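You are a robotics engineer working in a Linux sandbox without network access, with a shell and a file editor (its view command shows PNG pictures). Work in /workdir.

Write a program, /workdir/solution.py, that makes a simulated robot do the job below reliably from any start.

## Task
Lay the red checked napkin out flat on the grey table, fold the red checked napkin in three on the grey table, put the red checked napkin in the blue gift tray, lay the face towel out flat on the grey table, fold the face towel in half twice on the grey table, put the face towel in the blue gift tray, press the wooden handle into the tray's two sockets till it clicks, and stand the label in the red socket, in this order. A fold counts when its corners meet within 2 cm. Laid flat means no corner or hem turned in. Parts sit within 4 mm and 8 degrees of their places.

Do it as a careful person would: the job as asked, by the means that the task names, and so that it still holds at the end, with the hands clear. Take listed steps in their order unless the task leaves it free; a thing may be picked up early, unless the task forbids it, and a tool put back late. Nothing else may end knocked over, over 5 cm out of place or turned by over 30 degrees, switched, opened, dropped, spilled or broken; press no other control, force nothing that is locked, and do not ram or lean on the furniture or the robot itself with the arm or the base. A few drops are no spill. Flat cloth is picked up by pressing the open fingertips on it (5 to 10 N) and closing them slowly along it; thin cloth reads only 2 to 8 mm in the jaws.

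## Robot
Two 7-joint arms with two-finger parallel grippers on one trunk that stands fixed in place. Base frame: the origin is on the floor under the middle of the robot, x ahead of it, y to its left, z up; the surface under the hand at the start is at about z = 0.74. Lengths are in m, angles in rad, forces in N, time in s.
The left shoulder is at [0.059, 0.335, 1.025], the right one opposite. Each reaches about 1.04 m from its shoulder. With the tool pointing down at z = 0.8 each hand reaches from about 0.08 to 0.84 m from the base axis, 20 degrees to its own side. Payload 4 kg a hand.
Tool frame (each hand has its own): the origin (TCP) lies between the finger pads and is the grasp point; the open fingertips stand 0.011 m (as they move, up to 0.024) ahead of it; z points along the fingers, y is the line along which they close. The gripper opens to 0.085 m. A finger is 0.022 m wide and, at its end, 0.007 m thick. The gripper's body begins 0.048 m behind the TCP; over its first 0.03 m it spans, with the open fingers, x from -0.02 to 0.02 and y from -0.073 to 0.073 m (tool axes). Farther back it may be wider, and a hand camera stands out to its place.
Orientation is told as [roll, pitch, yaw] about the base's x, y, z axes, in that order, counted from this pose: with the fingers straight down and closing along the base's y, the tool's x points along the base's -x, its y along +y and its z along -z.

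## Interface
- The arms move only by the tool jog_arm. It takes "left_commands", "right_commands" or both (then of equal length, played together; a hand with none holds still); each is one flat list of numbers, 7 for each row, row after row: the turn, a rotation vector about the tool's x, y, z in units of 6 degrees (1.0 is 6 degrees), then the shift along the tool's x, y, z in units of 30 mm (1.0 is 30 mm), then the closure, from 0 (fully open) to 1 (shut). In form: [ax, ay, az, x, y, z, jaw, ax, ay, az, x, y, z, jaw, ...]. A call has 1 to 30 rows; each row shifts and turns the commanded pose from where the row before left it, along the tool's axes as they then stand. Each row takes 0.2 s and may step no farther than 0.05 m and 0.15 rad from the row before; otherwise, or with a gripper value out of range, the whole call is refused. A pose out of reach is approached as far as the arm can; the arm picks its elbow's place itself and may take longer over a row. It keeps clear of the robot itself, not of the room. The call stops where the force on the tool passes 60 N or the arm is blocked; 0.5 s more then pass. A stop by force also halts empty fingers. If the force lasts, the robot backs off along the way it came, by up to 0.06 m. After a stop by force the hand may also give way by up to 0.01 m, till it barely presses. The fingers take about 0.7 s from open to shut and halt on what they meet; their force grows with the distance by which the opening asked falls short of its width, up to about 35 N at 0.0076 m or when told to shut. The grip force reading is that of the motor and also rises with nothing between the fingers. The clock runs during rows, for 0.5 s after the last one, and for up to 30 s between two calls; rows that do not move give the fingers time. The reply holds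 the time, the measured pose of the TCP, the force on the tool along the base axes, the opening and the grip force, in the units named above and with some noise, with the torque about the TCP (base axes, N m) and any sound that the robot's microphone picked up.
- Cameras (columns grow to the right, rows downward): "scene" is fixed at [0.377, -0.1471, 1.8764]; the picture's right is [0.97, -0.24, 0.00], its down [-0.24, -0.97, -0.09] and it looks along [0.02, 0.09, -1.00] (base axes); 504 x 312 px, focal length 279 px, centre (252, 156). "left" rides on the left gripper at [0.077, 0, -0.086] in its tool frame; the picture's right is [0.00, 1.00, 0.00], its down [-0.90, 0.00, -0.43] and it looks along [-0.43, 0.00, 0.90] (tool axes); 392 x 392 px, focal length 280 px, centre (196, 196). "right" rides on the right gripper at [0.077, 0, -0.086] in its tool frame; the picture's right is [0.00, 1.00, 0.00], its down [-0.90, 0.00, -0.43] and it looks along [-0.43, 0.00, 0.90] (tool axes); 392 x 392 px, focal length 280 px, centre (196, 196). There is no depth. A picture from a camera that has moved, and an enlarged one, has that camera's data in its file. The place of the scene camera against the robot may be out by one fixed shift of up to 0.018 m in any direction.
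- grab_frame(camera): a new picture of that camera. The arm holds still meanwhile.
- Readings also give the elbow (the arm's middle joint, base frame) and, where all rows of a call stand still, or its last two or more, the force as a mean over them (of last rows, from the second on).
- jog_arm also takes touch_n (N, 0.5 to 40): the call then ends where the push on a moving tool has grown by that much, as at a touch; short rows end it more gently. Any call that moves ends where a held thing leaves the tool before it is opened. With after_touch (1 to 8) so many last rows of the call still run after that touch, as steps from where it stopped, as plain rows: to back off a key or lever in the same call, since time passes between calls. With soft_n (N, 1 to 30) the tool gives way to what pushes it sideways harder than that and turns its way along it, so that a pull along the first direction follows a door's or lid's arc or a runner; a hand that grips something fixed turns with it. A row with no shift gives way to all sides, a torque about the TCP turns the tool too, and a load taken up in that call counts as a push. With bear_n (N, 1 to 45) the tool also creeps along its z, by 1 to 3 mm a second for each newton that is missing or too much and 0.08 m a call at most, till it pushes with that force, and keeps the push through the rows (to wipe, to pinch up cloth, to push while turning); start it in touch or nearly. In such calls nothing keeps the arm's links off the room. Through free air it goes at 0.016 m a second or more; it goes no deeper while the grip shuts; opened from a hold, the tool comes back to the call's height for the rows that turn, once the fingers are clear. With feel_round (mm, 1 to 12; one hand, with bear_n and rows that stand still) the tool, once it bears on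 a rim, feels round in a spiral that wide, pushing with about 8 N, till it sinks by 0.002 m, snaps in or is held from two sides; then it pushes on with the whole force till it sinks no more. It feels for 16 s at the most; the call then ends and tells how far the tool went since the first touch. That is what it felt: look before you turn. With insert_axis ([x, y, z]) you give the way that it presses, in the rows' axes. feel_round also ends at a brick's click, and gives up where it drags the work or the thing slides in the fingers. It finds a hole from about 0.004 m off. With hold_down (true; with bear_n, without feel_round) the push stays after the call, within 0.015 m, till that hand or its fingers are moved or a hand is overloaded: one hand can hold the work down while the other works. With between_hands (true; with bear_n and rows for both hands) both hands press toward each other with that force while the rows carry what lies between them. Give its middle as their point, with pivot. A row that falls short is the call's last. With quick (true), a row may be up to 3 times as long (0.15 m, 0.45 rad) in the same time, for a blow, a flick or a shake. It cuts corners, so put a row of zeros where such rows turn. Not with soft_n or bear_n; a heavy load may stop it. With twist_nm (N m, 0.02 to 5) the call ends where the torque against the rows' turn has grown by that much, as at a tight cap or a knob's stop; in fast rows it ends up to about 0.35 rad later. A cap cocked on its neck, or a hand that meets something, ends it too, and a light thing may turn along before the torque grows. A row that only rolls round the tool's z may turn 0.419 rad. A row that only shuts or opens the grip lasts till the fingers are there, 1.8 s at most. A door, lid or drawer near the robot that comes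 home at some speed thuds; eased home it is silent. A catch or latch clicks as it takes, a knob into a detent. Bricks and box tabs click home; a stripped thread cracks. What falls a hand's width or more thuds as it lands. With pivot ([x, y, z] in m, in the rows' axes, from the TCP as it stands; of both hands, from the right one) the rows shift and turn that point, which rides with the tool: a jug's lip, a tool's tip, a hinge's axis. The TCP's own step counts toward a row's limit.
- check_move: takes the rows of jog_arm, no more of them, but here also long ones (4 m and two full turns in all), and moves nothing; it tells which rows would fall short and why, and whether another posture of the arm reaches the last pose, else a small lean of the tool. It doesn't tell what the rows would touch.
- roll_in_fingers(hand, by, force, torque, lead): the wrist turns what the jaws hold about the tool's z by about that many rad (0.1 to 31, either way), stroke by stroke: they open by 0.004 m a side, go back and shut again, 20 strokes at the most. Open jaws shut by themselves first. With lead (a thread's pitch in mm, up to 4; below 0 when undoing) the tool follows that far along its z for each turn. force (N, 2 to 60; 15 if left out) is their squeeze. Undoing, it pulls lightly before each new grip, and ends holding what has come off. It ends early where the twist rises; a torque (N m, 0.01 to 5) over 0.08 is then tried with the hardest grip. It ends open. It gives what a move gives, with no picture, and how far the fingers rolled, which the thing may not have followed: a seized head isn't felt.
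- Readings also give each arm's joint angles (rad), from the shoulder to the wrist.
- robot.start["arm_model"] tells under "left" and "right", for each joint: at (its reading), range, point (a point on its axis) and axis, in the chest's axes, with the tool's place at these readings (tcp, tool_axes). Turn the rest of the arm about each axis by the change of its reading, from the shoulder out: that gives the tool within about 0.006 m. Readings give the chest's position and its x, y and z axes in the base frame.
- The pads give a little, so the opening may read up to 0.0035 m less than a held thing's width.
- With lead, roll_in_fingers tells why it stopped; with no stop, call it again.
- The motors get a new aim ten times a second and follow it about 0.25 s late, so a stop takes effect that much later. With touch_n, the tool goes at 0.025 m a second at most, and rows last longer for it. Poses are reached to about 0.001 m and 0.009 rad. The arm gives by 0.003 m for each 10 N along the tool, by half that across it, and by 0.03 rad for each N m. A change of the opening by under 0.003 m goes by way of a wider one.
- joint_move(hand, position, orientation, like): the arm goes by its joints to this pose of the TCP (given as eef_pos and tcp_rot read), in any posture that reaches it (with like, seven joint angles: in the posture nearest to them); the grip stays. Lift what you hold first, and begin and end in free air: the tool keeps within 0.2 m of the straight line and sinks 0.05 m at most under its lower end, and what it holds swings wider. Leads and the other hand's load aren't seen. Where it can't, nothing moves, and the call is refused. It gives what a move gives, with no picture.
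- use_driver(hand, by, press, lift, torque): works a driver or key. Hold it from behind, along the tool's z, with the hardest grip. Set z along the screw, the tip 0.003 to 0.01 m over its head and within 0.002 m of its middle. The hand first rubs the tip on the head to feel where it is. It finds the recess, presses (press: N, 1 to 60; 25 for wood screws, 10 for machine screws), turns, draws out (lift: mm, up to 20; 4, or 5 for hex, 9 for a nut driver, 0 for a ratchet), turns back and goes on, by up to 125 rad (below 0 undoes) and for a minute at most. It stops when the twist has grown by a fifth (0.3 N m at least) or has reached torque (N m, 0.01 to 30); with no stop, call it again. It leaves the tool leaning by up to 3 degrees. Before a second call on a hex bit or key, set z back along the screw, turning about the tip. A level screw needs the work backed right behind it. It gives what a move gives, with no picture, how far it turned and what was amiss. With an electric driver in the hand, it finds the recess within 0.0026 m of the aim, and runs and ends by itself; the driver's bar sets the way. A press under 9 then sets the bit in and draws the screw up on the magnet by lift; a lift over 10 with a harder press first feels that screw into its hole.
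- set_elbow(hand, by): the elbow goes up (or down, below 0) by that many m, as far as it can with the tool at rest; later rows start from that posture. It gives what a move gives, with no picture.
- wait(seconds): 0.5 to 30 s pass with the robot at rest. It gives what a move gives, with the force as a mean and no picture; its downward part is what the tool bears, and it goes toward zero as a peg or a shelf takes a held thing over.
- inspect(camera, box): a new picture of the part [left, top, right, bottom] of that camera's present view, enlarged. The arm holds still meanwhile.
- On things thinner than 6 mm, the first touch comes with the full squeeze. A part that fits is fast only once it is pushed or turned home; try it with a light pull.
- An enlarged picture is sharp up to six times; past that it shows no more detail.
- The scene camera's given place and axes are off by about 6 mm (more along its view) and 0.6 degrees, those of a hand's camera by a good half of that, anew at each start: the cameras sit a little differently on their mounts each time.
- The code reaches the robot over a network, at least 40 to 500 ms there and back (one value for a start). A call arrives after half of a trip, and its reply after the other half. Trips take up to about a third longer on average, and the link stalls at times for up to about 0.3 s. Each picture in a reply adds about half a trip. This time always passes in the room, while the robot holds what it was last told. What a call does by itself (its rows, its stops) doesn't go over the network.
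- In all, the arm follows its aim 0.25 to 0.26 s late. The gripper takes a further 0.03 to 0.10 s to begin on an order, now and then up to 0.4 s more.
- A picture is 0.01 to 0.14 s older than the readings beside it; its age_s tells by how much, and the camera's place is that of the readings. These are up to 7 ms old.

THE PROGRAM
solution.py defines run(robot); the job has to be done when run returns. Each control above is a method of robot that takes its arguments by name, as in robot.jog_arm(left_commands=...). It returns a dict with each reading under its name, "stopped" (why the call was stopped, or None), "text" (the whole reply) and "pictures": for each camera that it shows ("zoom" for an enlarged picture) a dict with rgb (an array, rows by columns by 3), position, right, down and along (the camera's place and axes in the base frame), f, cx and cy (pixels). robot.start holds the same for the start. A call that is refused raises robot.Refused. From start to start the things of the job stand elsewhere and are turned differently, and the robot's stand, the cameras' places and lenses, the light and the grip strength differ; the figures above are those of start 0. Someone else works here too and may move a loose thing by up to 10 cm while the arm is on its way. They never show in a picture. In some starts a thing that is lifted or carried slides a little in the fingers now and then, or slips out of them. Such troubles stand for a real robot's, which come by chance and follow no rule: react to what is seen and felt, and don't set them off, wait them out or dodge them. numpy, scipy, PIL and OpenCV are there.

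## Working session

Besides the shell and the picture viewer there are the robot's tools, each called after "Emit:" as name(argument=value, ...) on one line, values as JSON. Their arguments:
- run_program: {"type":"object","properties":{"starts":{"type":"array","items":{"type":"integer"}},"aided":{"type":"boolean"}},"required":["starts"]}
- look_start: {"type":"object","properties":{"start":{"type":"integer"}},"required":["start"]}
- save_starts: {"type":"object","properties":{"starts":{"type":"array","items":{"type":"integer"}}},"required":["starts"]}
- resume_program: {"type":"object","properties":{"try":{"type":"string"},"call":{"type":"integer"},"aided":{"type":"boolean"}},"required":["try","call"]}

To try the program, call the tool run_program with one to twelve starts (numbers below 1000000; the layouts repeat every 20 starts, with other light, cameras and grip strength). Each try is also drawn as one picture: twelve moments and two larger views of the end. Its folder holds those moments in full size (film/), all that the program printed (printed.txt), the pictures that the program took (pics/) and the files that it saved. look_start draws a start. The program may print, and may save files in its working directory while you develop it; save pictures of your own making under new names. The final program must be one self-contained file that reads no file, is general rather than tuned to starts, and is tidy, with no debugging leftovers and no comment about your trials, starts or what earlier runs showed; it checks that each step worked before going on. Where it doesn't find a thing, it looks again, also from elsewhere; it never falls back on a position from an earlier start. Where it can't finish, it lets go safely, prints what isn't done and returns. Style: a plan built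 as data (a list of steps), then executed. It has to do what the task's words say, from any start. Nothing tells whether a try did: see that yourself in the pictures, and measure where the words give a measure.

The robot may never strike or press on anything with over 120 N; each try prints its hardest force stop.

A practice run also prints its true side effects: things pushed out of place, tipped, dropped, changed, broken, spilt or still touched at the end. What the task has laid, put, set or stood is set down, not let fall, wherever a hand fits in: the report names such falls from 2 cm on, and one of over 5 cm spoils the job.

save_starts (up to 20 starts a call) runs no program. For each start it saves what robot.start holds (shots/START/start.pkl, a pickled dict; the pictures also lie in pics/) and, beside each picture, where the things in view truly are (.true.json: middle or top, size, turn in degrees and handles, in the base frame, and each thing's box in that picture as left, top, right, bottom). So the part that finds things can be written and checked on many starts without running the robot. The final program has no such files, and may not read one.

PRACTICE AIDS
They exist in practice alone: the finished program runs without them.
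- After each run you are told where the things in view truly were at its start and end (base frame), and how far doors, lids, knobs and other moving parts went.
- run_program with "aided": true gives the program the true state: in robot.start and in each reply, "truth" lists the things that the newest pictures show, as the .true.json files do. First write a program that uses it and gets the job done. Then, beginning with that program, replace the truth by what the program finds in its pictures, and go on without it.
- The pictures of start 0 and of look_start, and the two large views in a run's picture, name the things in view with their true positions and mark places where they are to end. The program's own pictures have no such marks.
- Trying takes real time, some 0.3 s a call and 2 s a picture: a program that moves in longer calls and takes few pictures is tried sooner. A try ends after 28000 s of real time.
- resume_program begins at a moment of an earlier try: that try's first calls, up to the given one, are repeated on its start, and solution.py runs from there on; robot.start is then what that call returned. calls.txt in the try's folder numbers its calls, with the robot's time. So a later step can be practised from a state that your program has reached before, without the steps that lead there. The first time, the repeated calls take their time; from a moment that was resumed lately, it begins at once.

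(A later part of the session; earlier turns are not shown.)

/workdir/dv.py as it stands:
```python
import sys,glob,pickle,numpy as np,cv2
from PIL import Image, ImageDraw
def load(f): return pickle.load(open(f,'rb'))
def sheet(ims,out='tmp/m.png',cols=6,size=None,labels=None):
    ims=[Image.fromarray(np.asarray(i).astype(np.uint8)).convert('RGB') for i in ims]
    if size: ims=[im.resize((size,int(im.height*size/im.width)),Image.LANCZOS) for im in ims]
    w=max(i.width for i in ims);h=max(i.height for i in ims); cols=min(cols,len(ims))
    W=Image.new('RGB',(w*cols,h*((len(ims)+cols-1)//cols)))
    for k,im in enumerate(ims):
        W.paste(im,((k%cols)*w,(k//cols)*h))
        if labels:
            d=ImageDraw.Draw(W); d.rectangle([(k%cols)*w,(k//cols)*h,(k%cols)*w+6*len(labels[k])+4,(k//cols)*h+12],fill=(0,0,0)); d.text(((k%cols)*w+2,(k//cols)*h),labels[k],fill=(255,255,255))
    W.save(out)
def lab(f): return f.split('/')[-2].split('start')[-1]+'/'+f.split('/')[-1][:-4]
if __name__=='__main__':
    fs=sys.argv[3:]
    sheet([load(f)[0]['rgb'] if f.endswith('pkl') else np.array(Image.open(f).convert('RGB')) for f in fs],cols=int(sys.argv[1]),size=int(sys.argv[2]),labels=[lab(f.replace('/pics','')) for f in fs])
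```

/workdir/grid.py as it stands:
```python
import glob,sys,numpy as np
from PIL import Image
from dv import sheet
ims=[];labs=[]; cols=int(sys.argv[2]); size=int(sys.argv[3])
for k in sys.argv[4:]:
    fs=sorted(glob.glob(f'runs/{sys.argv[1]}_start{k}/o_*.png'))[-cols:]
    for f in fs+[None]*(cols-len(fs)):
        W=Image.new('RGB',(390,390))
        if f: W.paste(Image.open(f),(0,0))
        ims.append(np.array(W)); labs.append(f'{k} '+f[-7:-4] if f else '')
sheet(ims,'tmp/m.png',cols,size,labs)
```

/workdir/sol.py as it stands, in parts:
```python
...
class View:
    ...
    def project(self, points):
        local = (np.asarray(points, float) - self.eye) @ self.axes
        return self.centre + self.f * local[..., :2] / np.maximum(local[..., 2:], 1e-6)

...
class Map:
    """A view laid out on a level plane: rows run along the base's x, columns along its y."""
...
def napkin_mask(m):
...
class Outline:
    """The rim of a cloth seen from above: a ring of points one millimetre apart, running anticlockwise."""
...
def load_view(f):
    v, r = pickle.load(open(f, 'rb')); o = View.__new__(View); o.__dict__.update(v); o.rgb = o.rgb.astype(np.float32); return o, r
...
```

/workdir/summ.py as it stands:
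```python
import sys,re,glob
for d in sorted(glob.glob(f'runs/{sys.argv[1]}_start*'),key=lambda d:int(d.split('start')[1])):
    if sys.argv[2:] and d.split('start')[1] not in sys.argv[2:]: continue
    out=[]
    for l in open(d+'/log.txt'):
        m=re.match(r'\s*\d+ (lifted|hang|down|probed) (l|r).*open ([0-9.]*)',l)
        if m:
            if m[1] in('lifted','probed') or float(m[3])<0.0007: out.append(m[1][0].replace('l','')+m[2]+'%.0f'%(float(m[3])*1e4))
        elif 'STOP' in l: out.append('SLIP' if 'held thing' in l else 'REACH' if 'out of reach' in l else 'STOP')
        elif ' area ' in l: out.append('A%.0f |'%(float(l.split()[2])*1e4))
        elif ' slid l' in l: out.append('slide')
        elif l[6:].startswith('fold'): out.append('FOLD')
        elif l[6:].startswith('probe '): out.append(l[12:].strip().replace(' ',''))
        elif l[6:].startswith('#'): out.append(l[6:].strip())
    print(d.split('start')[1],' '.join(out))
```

Emit:
run_program(starts=[0,1,2,3,4,5,6,7,8,9,10,11], aided=true)

```text
start 0: the program ran to its end; ended at 421 s after 238 calls; force stops 0; side effects: none; picture: runs/021_start0/film.png
truly, at the start (base frame, m): red checked napkin middle [0.412, 0.218, 0.767]; grey table top [0.605, -0.1, 0.74], turned -90.0 degrees; blue gift tray top [0.5, -0.415, 0.743], turned -90.0 degrees; face towel middle [0.636, 0.221, 0.76]; label middle [0.584, 0.062, 0.79], turned -76.0 degrees; tray handle middle [0.62, -0.093, 0.819], turned -76.0 degrees; woven table mat middle [0.394, 0.215, 0.741], turned -89.0 degrees; woven table mat middle [0.631, 0.247, 0.741], turned -86.0 degrees; trimmings holder middle [0.617, -0.069, 0.752], turned -76.0 degrees; gift tray middle [0.492, -0.415, 0.769], turned -90.0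 degrees
truly, at the end (base frame, m): red checked napkin middle [0.412, 0.218, 0.767]; grey table top [0.605, -0.1, 0.74], turned -90.0 degrees; blue gift tray top [0.5, -0.415, 0.743], turned -90.0 degrees; face towel middle [0.514, -0.417, 0.756]; label middle [0.764, 0.037, 0.79], turned -90.0 degrees; tray handle middle [0.763, -0.121, 0.818], turned -90.0 degrees; gift tray middle [0.492, -0.415, 0.769], turned -90.0 degrees; woven table mat middle [0.394, 0.215, 0.741], turned -89.0 degrees; woven table mat middle [0.63, 0.25, 0.741], turned -85.0 degrees

start 1: the program ran to its end; ended at 190 s after 99 calls; force stops 0; side effects: none; picture: runs/021_start1/film.png
truly, at the start (base frame, m): red checked napkin middle [0.41, 0.22, 0.767]; grey table top [0.605, -0.1, 0.74], turned -90.0 degrees; blue gift tray top [0.5, -0.415, 0.743], turned -90.0 degrees; face towel middle [0.636, 0.224, 0.761]; label middle [0.631, 0.026, 0.79], turned -80.0 degrees; tray handle middle [0.655, -0.131, 0.819], turned -80.0 degrees; woven table mat middle [0.403, 0.22, 0.741], turned -96.0 degrees; woven table mat middle [0.625, 0.217, 0.741], turned -93.0 degrees; gift tray middle [0.492, -0.415, 0.769], turned -90.0 degrees; trimmings holder middle [0.654, -0.107, 0.752], turned -80.0 degrees
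truly, at the end (base frame, m): red checked napkin middle [0.41, 0.22, 0.767]; grey table top [0.605, -0.1, 0.74], turned -90.0 degrees; blue gift tray top [0.5, -0.415, 0.743], turned -90.0 degrees; face towel middle [0.52, -0.419, 0.757]; label middle [0.764, 0.028, 0.79], turned -90.0 degrees; tray handle middle [0.762, -0.131, 0.818], turned -90.0 degrees; gift tray middle [0.492, -0.415, 0.769], turned -90.0 degrees; woven table mat middle [0.403, 0.22, 0.741], turned -96.0 degrees; woven table mat middle [0.624, 0.216, 0.741], turned -93.0 degrees

start 2: the program ran to its end; ended at 234 s after 131 calls; force stops 0; side effects: none; picture: runs/021_start2/film.png
truly, at the start (base frame, m): red checked napkin middle [0.416, 0.217, 0.766]; grey table top [0.605, -0.1, 0.74], turned -90.0 degrees; blue gift tray top [0.5, -0.415, 0.743], turned -90.0 degrees; face towel middle [0.637, 0.221, 0.759]; label middle [0.664, 0.01, 0.79], turned -66.0 degrees; tray handle middle [0.725, -0.136, 0.819], turned -66.0 degrees; gift tray middle [0.492, -0.415, 0.769], turned -90.0 degrees; woven table mat middle [0.387, 0.156, 0.741], turned -88.0 degrees; trimmings holder middle [0.719, -0.113, 0.752], turned -66.0 degrees; woven table mat middle [0.649, 0.163, 0.741], turned -98.0 degrees
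truly, at the end (base frame, m): red checked napkin middle [0.416, 0.217, 0.766]; grey table top [0.605, -0.1, 0.74], turned -90.0 degrees; blue gift tray top [0.5, -0.415, 0.743], turned -90.0 degrees; face towel middle [0.51, -0.417, 0.756]; label middle [0.754, 0.032, 0.79], turned -82.0 degrees; tray handle middle [0.771, -0.125, 0.818], turned -83.0 degrees; gift tray middle [0.492, -0.415, 0.769], turned -90.0 degrees; woven table mat middle [0.387, 0.156, 0.741], turned -88.0 degrees

start 3: the program ran to its end; ended at 567 s after 319 calls; force stops 0; side effects: none; picture: runs/021_start3/film.png
truly, at the start (base frame, m): red checked napkin middle [0.412, 0.22, 0.768]; grey table top [0.605, -0.1, 0.74], turned -90.0 degrees; blue gift tray top [0.5, -0.415, 0.743], turned -90.0 degrees; face towel middle [0.638, 0.22, 0.76]; label middle [0.722, 0.054, 0.79], turned -98.0 degrees; tray handle middle [0.698, -0.103, 0.819], turned -98.0 degrees; woven table mat middle [0.624, 0.253, 0.741], turned -88.0 degrees; woven table mat middle [0.396, 0.236, 0.741], turned -95.0 degrees; trimmings holder middle [0.704, -0.079, 0.752], turned -98.0 degrees; gift tray middle [0.492, -0.415, 0.769], turned -90.0 degrees
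truly, at the end (base frame, m): red checked napkin middle [0.412, 0.22, 0.768]; grey table top [0.605, -0.1, 0.74], turned -90.0 degrees; blue gift tray top [0.5, -0.415, 0.743], turned -90.0 degrees; face towel middle [0.398, -0.107, 0.748]; label middle [0.767, 0.039, 0.79], turned -89.0 degrees; tray handle middle [0.763, -0.119, 0.818], turned -90.0 degrees; woven table mat middle [0.396, 0.236, 0.741], turned -95.0 degrees; woven table mat middle [0.613, 0.264, 0.741], turned -92.0 degrees

start 4: the program ran to its end; ended at 502 s after 230 calls; force stops 0; side effects: none; picture: runs/021_start4/film.png
truly, at the start (base frame, m): red checked napkin middle [0.412, 0.219, 0.768]; grey table top [0.605, -0.1, 0.74], turned -90.0 degrees; blue gift tray top [0.5, -0.415, 0.743], turned -90.0 degrees; face towel middle [0.636, 0.223, 0.76]; label middle [0.588, 0.031, 0.79], turned -76.0 degrees; tray handle middle [0.623, -0.124, 0.819], turned -76.0 degrees; trimmings holder middle [0.62, -0.1, 0.752], turned -76.0 degrees; gift tray middle [0.492, -0.415, 0.769], turned -90.0 degrees; woven table mat middle [0.398, 0.238, 0.741], turned -82.0 degrees; woven table mat middle [0.648, 0.201, 0.741], turned -81.0 degrees
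truly, at the end (base frame, m): red checked napkin middle [0.458, -0.092, 0.744]; grey table top [0.605, -0.1, 0.74], turned -90.0 degrees; blue gift tray top [0.5, -0.415, 0.743], turned -90.0 degrees; face towel middle [0.636, 0.223, 0.76]; label middle [0.765, 0.031, 0.79], turned -89.0 degrees; tray handle middle [0.763, -0.127, 0.818], turned -90.0 degrees; woven table mat middle [0.398, 0.238, 0.741], turned -82.0 degrees; gift tray middle [0.492, -0.415, 0.769], turned -90.0 degrees

start 5: the program ran to its end; ended at 486 s after 236 calls; force stops 0; side effects: none; picture: runs/021_start5/film.png
truly, at the start (base frame, m): red checked napkin middle [0.413, 0.225, 0.768]; grey table top [0.605, -0.1, 0.74], turned -90.0 degrees; blue gift tray top [0.5, -0.415, 0.743], turned -90.0 degrees; face towel middle [0.636, 0.222, 0.76]; label middle [0.663, 0.043, 0.79], turned -114.0 degrees; tray handle middle [0.597, -0.102, 0.819], turned -114.0 degrees; trimmings holder middle [0.609, -0.081, 0.752], turned -114.0 degrees; gift tray middle [0.492, -0.415, 0.769], turned -90.0 degrees; woven table mat middle [0.383, 0.155, 0.741], turned -89.0 degrees; woven table mat middle [0.595, 0.257, 0.741], turned -91.0 degrees
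truly, at the end (base frame, m): red checked napkin middle [0.439, -0.138, 0.743]; grey table top [0.605, -0.1, 0.74], turned -90.0 degrees; blue gift tray top [0.5, -0.415, 0.743], turned -90.0 degrees; face towel middle [0.638, 0.209, 0.759]; label middle [0.766, 0.021, 0.79], turned -90.0 degrees; tray handle middle [0.762, -0.136, 0.818], turned -90.0 degrees; woven table mat middle [0.574, 0.241, 0.741], turned -90.0 degrees; woven table mat middle [0.381, 0.152, 0.741], turned -90.0 degrees

start 6: the program ran to its end; ended at 505 s after 249 calls; force stops 0; side effects: none; picture: runs/021_start6/film.png
truly, at the start (base frame, m): red checked napkin middle [0.411, 0.219, 0.767]; grey table top [0.605, -0.1, 0.74], turned -90.0 degrees; blue gift tray top [0.5, -0.415, 0.743], turned -90.0 degrees; face towel middle [0.637, 0.22, 0.759]; label middle [0.555, 0.065, 0.79], turned -82.0 degrees; tray handle middle [0.575, -0.092, 0.819], turned -82.0 degrees; woven table mat middle [0.396, 0.118, 0.741], turned -82.0 degrees; trimmings holder middle [0.575, -0.068, 0.752], turned -82.0 degrees; gift tray middle [0.492, -0.415, 0.769], turned -90.0 degrees; woven table mat middle [0.654, 0.216, 0.741], turned -93.0 degrees
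truly, at the end (base frame, m): red checked napkin middle [0.45, -0.13, 0.743]; grey table top [0.605, -0.1, 0.74], turned -90.0 degrees; blue gift tray top [0.5, -0.415, 0.743], turned -90.0 degrees; face towel middle [0.637, 0.22, 0.759]; label middle [0.765, 0.031, 0.79], turned -90.0 degrees; tray handle middle [0.764, -0.126, 0.818], turned -90.0 degrees; woven table mat middle [0.397, 0.115, 0.741], turned -83.0 degrees; gift tray middle [0.492, -0.415, 0.769], turned -90.0 degrees

start 7: the program ran to its end; ended at 477 s after 216 calls; force stops 0; side effects: none; picture: runs/021_start7/film.png
truly, at the start (base frame, m): red checked napkin middle [0.401, 0.225, 0.764]; grey table top [0.605, -0.1, 0.74], turned -90.0 degrees; blue gift tray top [0.5, -0.415, 0.743], turned -90.0 degrees; face towel middle [0.636, 0.224, 0.762]; label middle [0.648, 0.065, 0.79], turned -92.0 degrees; tray handle middle [0.638, -0.094, 0.819], turned -92.0 degrees; trimmings holder middle [0.642, -0.07, 0.752], turned -92.0 degrees; woven table mat middle [0.387, 0.127, 0.741], turned -90.0 degrees; gift tray middle [0.492, -0.415, 0.769], turned -90.0 degrees; woven table mat middle [0.651, 0.221, 0.741], turned -98.0 degrees
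truly, at the end (base frame, m): red checked napkin middle [0.553, -0.124, 0.742]; grey table top [0.605, -0.1, 0.74], turned -90.0 degrees; blue gift tray top [0.5, -0.415, 0.743], turned -90.0 degrees; face towel middle [0.636, 0.224, 0.762]; label middle [0.766, 0.032, 0.79], turned -90.0 degrees; tray handle middle [0.763, -0.126, 0.818], turned -90.0 degrees; trimmings holder middle [0.769, -0.102, 0.752], turned -90.0 degrees; woven table mat middle [0.387, 0.127, 0.741], turned -90.0 degrees; woven table mat middle [0.651, 0.221, 0.741], turned -98.0 degrees

start 8: the program ran to its end; ended at 608 s after 310 calls; force stops 0; side effects: none; picture: runs/021_start8/film.png
truly, at the start (base frame, m): red checked napkin middle [0.41, 0.219, 0.767]; grey table top [0.605, -0.1, 0.74], turned -90.0 degrees; blue gift tray top [0.5, -0.415, 0.743], turned -90.0 degrees; face towel middle [0.633, 0.223, 0.759]; label middle [0.602, 0.057, 0.79], turned -70.0 degrees; tray handle middle [0.654, -0.093, 0.819], turned -70.0 degrees; woven table mat middle [0.401, 0.2, 0.741], turned -88.0 degrees; gift tray middle [0.492, -0.415, 0.769], turned -90.0 degrees; woven table mat middle [0.661, 0.234, 0.741], turned -92.0 degrees; trimmings holder middle [0.649, -0.069, 0.752], turned -70.0 degrees
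truly, at the end (base frame, m): red checked napkin middle [0.479, -0.42, 0.747]; grey table top [0.605, -0.1, 0.74], turned -90.0 degrees; blue gift tray top [0.5, -0.415, 0.743], turned -90.0 degrees; face towel middle [0.508, -0.421, 0.76]; label middle [0.765, 0.049, 0.79], turned -89.0 degrees; tray handle middle [0.762, -0.109, 0.818], turned -90.0 degrees; gift tray middle [0.492, -0.415, 0.769], turned -90.0 degrees; woven table mat middle [0.401, 0.2, 0.741], turned -88.0 degrees; woven table mat middle [0.661, 0.233, 0.741], turned -92.0 degrees

start 9: the program ran to its end; ended at 514 s after 262 calls; force stops 0; side effects: none; picture: runs/021_start9/film.png
truly, at the start (base frame, m): red checked napkin middle [0.409, 0.225, 0.765]; grey table top [0.605, -0.1, 0.74], turned -90.0 degrees; blue gift tray top [0.5, -0.415, 0.743], turned -90.0 degrees; face towel middle [0.636, 0.224, 0.762]; label middle [0.52, 0.059, 0.79], turned -75.0 degrees; tray handle middle [0.559, -0.095, 0.819], turned -75.0 degrees; woven table mat middle [0.403, 0.247, 0.741], turned -97.0 degrees; woven table mat middle [0.633, 0.237, 0.741], turned -92.0 degrees; trimmings holder middle [0.556, -0.071, 0.752], turned -75.0 degrees; gift tray middle [0.492, -0.415, 0.769], turned -90.0 degrees; woven caddy middle [0.84, 0.39, 0.795], turned -86.0 degrees
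truly, at the end (base frame, m): red checked napkin middle [0.485, -0.423, 0.749]; grey table top [0.605, -0.1, 0.74], turned -90.0 degrees; blue gift tray top [0.5, -0.415, 0.743], turned -90.0 degrees; face towel middle [0.417, -0.128, 0.746]; label middle [0.765, 0.035, 0.79], turned -89.0 degrees; tray handle middle [0.762, -0.123, 0.818], turned -90.0 degrees; woven table mat middle [0.403, 0.248, 0.741], turned -97.0 degrees; woven table mat middle [0.633, 0.238, 0.741], turned -92.0 degrees; trimmings holder middle [0.768, -0.099, 0.752], turned -90.0 degrees; gift tray middle [0.492, -0.415, 0.769], turned -90.0 degrees

start 10: the program ran to its end; ended at 557 s after 292 calls; force stops 0; side effects: none; picture: runs/021_start10/film.png
truly, at the start (base frame, m): red checked napkin middle [0.405, 0.227, 0.764]; grey table top [0.605, -0.1, 0.74], turned -90.0 degrees; blue gift tray top [0.5, -0.415, 0.743], turned -90.0 degrees; face towel middle [0.636, 0.223, 0.759]; label middle [0.565, 0.017, 0.79], turned -86.0 degrees; tray handle middle [0.572, -0.142, 0.819], turned -86.0 degrees; woven table mat middle [0.389, 0.226, 0.741], turned -94.0 degrees; trimmings holder middle [0.573, -0.117, 0.752], turned -86.0 degrees; woven table mat middle [0.643, 0.23, 0.741], turned -81.0 degrees; gift tray middle [0.492, -0.415, 0.769], turned -90.0 degrees
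truly, at the end (base frame, m): red checked napkin middle [0.476, -0.39, 0.747]; grey table top [0.605, -0.1, 0.74], turned -90.0 degrees; blue gift tray top [0.5, -0.415, 0.743], turned -90.0 degrees; face towel middle [0.509, -0.423, 0.757]; label middle [0.766, 0.023, 0.79], turned -89.0 degrees; tray handle middle [0.763, -0.134, 0.818], turned -90.0 degrees; gift tray middle [0.492, -0.415, 0.769], turned -90.0 degrees; woven table mat middle [0.389, 0.226, 0.741], turned -94.0 degrees; woven table mat middle [0.644, 0.231, 0.741], turned -81.0 degrees

start 11: the program ran to its end; ended at 495 s after 251 calls; force stops 0; side effects: none; picture: runs/021_start11/film.png
truly, at the start (base frame, m): red checked napkin middle [0.412, 0.22, 0.769]; grey table top [0.605, -0.1, 0.74], turned -90.0 degrees; blue gift tray top [0.5, -0.415, 0.743], turned -90.0 degrees; face towel middle [0.636, 0.224, 0.762]; label middle [0.628, 0.027, 0.79], turned -95.0 degrees; tray handle middle [0.611, -0.131, 0.819], turned -95.0 degrees; woven table mat middle [0.393, 0.189, 0.741], turned -97.0 degrees; gift tray middle [0.492, -0.415, 0.769], turned -90.0 degrees; woven table mat middle [0.618, 0.228, 0.741], turned -86.0 degrees; trimmings holder middle [0.616, -0.107, 0.752], turned -95.0 degrees
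truly, at the end (base frame, m): red checked napkin middle [0.567, -0.114, 0.745]; grey table top [0.605, -0.1, 0.74], turned -90.0 degrees; blue gift tray top [0.5, -0.415, 0.743], turned -90.0 degrees; face towel middle [0.636, 0.224, 0.762]; label middle [0.766, 0.024, 0.79], turned -90.0 degrees; tray handle middle [0.763, -0.134, 0.818], turned -90.0 degrees; woven table mat middle [0.394, 0.189, 0.741], turned -97.0 degrees; woven table mat middle [0.618, 0.228, 0.741], turned -86.0 degrees; gift tray middle [0.492, -0.415, 0.769], turned -90.0 degrees
```

```bash
cd /workdir && cp -r src old/src_021 && cp body.py old/body_021.py && python3 summ.py 021 | cut -c1-1800
```

```text
0 A372 | l43 r0 r1 r32 A756 | slide A771 | FOLD l40 r37 A396 | #b -0.008 FOLD l42 r56 l36 l47 #nofold2 A393 | l35 r2 r42 A408 | l79 r43 A439 | l24 r37 A341 | l64 r40 A412 | l37 r36 A746 | slide A764 | FOLD l28 r37 dl1 A379 | #b -0.004 FOLD l71 r78 A198 | #stack 27 FOLD r100 A207 | #tray 30 #tray 31 A218 | #no hand can reach the rim of the face towel
1 A363 | SLIP l41 r3 r16 SLIP hr0 A545 | l41 r43 A616 | slide A769 | FOLD l35 r40 A381 | #b -0.004 FOLD l75 r99 REACH A194 | #stack 13 FOLD r98 A196 | #tray 16 #tray 17 A206 | #no hand can reach the rim of the face towel
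2 A383 | l45 r1 r0 r3 A407 | l32 r72 A481 | l34 r40 A752 | FOLD l47 r39 A386 | #b -0.008 FOLD l51 r104 l52 l65 A196 | #stack 14 FOLD r110 A198 | #tray 17 #tray 18 A209 | #no hand can reach the rim of the face towel
3 A380 | l40 r0 r0 r0 A386 | l40 r3 SLIP r0 r0 A389 | l34 r0 r0 SLIP r2 A364 | SLIP l2 r73 l0 l0 A401 | l40 r3 r1 r22 SLIP hr0 A401 | l99 r32 A487 | l44 r36 A617 | slide A623 | l44 r38 A671 | slide A679 | l43 r39 A766 | slide A775 | FOLD l45 r39 A387 | #b -0.004 FOLD l51 r67 l45 l41 REACH #nofold2 A389 | l63 r74 A324 | l73 r34 A440 | l56 r37 A509 | #the face towel does not come to lie flat
4 A129 | #sh11 l18 A188 | #sh11 l0 l0 l16 A315 | #sh11 r15 A266 | #sh10 l26 A210 | #sh01 r12 SLIP hr0 A196 | #sh00 r27 A240 | #sh11 r25 A240 | #sh10 l36 r31 A473 | #sh11 l20 r12 A512 | #sh01 l20 r29 A479 | #sh01 l25 r22 A553 | slide A620 | #sh00 l22 r17 A573 | #the red checked napkin does not come to lie flat
5 A140 | #sh11 l18 A235 | #sh01 r22 A290 | #sh01 l33 A208 | #sh10 r22 A246 | #sh10 l26 r15 A363 | #sh00 l35 r33 A382 | #sh10 l15 r14 A595 | slide A656 | #sh00 l15 r17 A635 | slide A686 | #sh00 l18 r18 A675 | slide A690 | #sh01 l21 r15 A672 | slide A695 | #sh01 l20 r18 A658 | #the red checked napkin does not come to lie flat
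6 A135 | #sh01 l77 A175 | #sh10 l20 A155 | #sh10 l32 A211 | #sh10 l20 r24 A213 | #sh01 r35 A175 | #sh01 r19 A261 | #sh01 l21 r28 A483 | #sh10 l19 r19 A604 | slide A658 | #sh11 l20 r26 A642 | slide A667 | #sh00 l20 r20 A634 | slide A672 | #sh10 l25 r20 A648 | slide A666 | #sh11 l19 r18 A651 | #the red checked napkin does not come to lie flat
7 A134 | #sh11 l23 A166 | #sh11 l18 A243 | #sh11 l8 A249 | #sh10 l22 r22 A353 | #sh00 l17 r19 A482 | #sh01 l20 r23 A458 | #sh10 l27 r22 A531 | #sh01 l16 r20 A619 | slide A664 | #sh01 l16 r22 A614 | slide A670 | #sh00 l18 r21 A657 | slide A680 | #the red checked napkin does not come to lie flat
8 A131 | #sh10 l27 A201 | #sh01 l75 r17 A281 | #sh00 l20 r21 A561 | slide A662 | #sh11 l18 r20 A677 | FOLD l19 r20 # hems [0.0013, -0.0029] A235 | #end 17 FOLD l97 r63 A214 | #tray 20 A377 | l32 r0 SLIP r0 r26 SLIP hl1 hr3 A400 | l2 r26 l52 SLIP hr0 A371 | l46 r27 SLIP hr2 A327 | l45 r3 r2 r2 A317 | l0 r62 l1 l41 A566 | l41 r37 A765 | slide A776 | FOLD l37 r36 A395 | #b -0.008 FOLD l68 r68 A195 | #stack 42 FOLD r117 A200 | #tray 45 #tray 46
9 A131 | #sh01 l18 A203 | #sh10 l16 A221 | #sh01 r28 A257 | #sh11 l12 r19 A422 | #sh11 l21 r15 A577 | slide A671 | #sh11 l19 r18 A651 | slide A681 | FOLD l20 r16 # hems [0.011, 0.0078] A245 | #end 23 FOLD l58 r18 r68 A242 | #tray 26 A360 | l42 r32 SLIP hr2 A568 | l41 r39 A729 | slide A777 | FOLD l42 r33 A386 | #b -0.004 FOLD l44 r63 l47 l44 #nofold2
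10 A161 | #sh11 l13 A197 | #sh00 r20 A272 | #sh11 r15 A404 | #sh10 l15 r19 A473 | #sh11 l18 r14 A616 | slide A693 | #sh00 l17 r17 A672 | slide A694 | FOLD l17 r18 # hems [0.0097, 0.0143] A226 | #end 23 FOLD l22 r26 l83 r22 r85 A376 | #tray 26 A395 | SLIP l32 r0 r0 SLIP r2 A391 | l41 r33 SLIP hr2 A336 | l35 r37 A699 | slide A772 | FOLD l65 r29 A378 | #b -0.008 FOLD l66 r102 REACH A192 | #stack 41 FOLD r81 A209 | #tray 44 #tray 45
11 A148 | #sh00 l33 A172 | #sh10 l22 A193 | #sh11 r19 A237 | #sh10 r21 A260 | #sh00 l16 A288 | #sh01 l35 r19 A294 | #sh10 r16 A273 | #sh10 r14 A243 | #sh11 l15 A195 | #sh11 l25 r20 A338 | #sh10 l27 r16 A464 | #sh01 l37 r19 A469 | #sh01 l36 r18 A467 | #sh10 l18 r18 A483 | #the red checked napkin does not come to lie flat
```

```bash
cd /workdir && python3 grid.py 021 7 250 4 5 6 7 11
```

```text
(no output)
```

View /workdir/tmp/m.png

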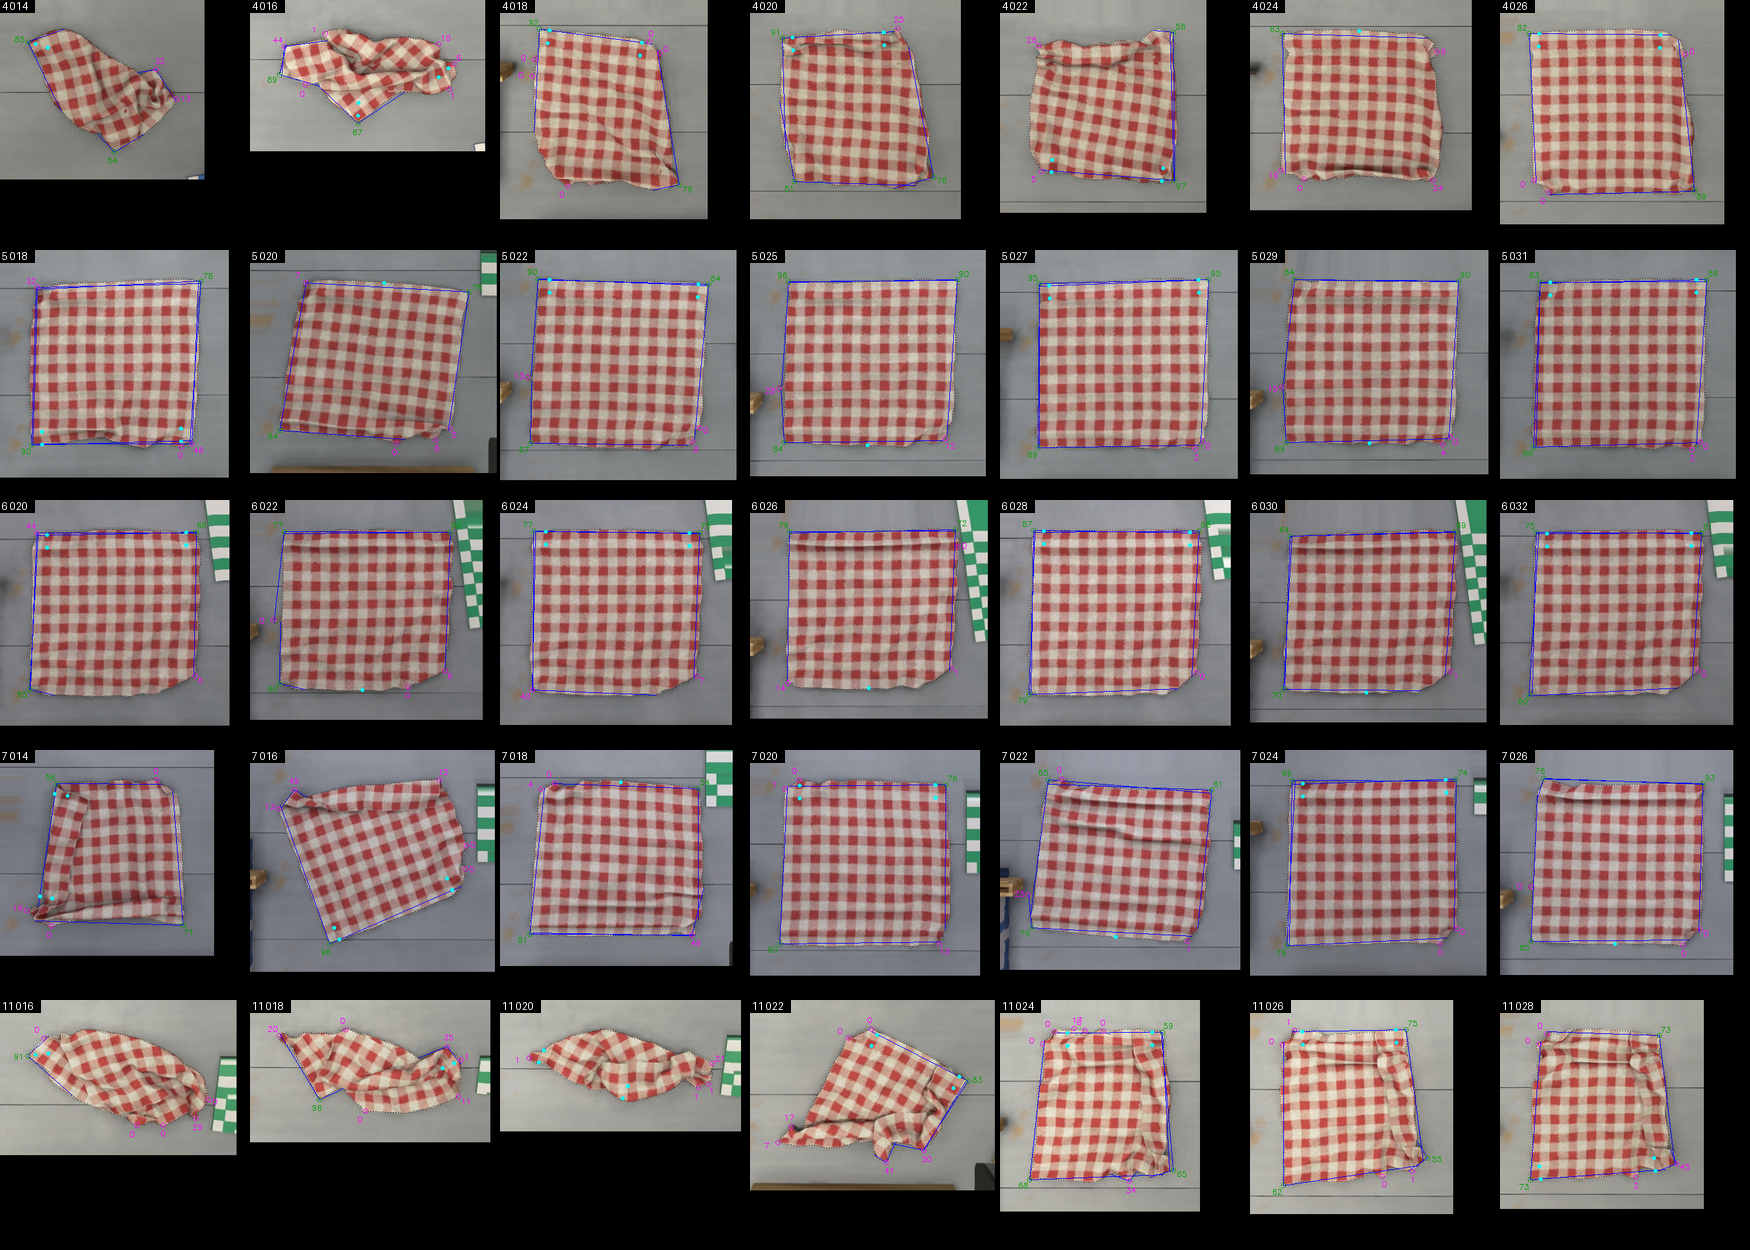

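```bash
cd /workdir && cat > t17.py <<'EOF'
import sys,numpy as np
from sol import *
from dv import sheet
ims=[];labs=[]
for k,ns in ((5,(20,22,25,27,29,31)),(6,(22,24,26,28,30,32)),(7,(16,18,20,22,24,26))):
    for n in ns:
        v,r=load_view(f'runs/021_start{k}/v{n:03d}.pkl')
        m=Map(v,0.742,(0.25,0.8),(-0.35,0.1)); o=Outline(m,napkin_mask(m))
        c=o.ring[np.argmax(o.ring@[1,1])]-0.025
        x,y=np.meshgrid(np.linspace(-.055,.055,300)+c[0],np.linspace(-.055,.055,300)+c[1],indexing='ij')
        px=v.project(np.stack([x,y,x*0+.742],-1)).astype(np.float32)
        ims.append(cv2.remap(v.rgb,px[...,0],px[...,1],cv2.INTER_CUBIC).clip(0,255)); labs.append(f'{k} {n}')
sheet(ims,cols=6,labels=labs)
EOF
python3 t17.py
```

```text
(no output)
```

View /workdir/tmp/m.png

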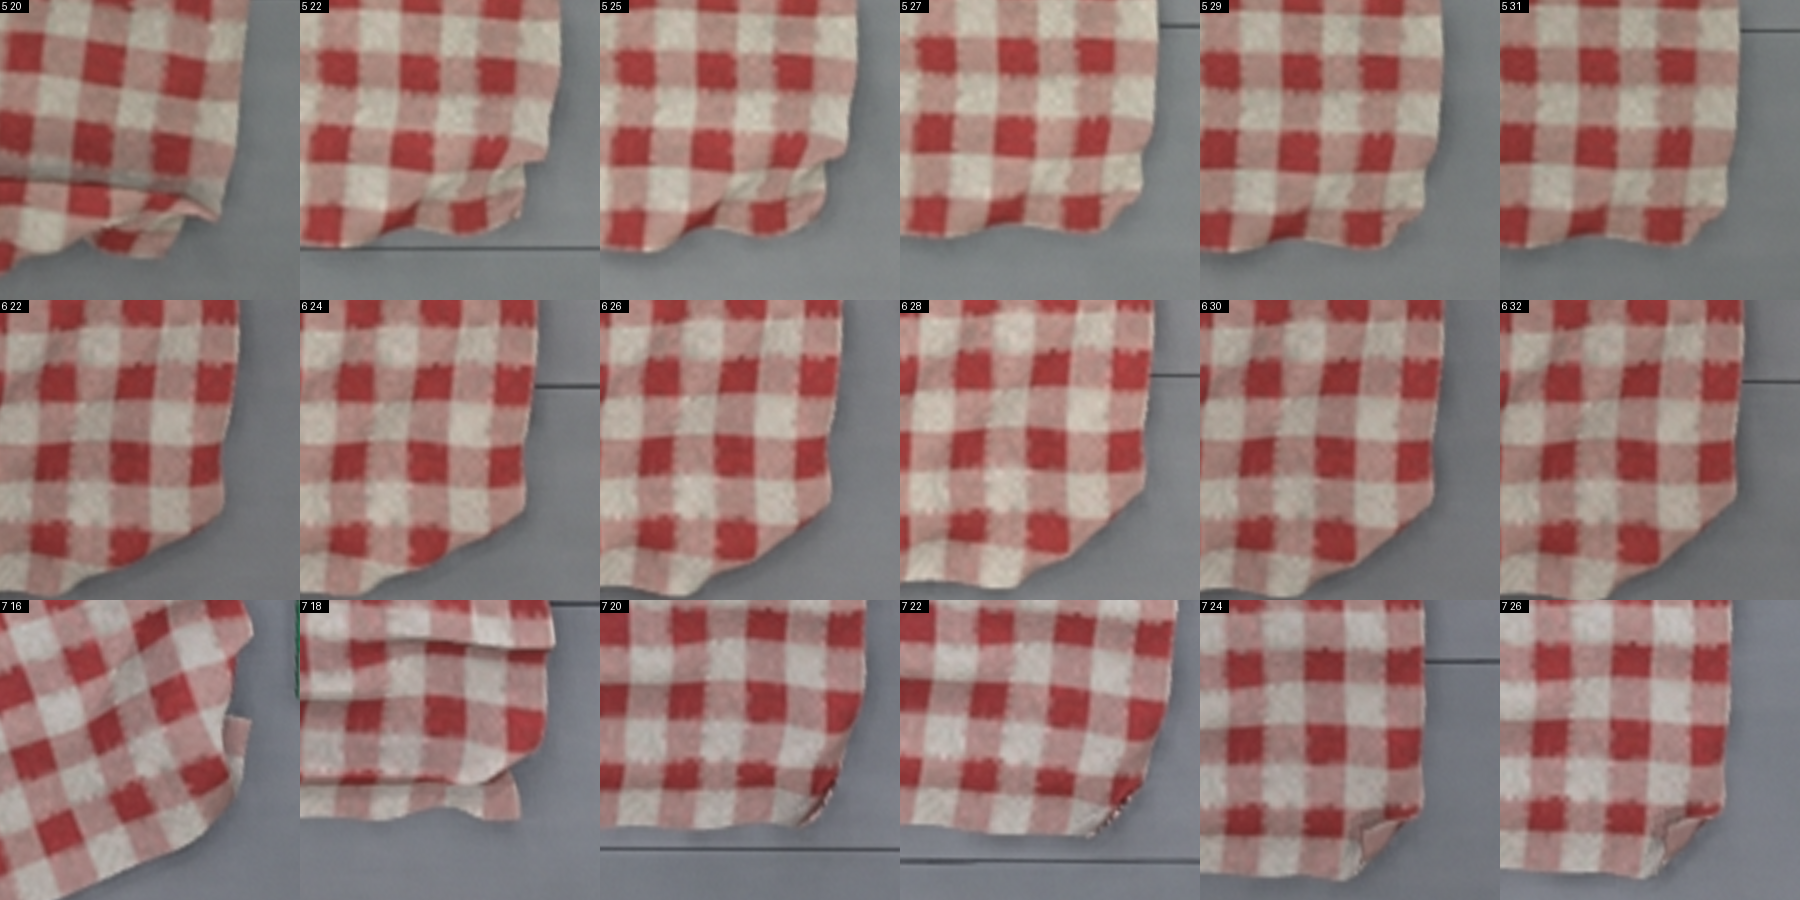

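```bash
cd /workdir && cat > lv.py <<'EOF'
import sys,pickle,numpy as np
from dv import sheet
run,cols,size=sys.argv[1],int(sys.argv[2]),int(sys.argv[3]); ims=[];labs=[]
for a in sys.argv[4:]:
    k,ns=a.split(':')
    for n in ns.split(','):
        ims.append(pickle.load(open(f'runs/{run}_start{k}/v{int(n):03d}.pkl','rb'))[0]['rgb']); labs.append(f'{k}/{n}')
sheet(ims,cols=cols,size=size,labels=labs)
EOF
python3 lv.py 021 7 270 8:13,14,16,17,19,20,46 9:19,20,22,23,25,26,28 10:19,20,22,23,25,26,45
```

```text
(no output)
```

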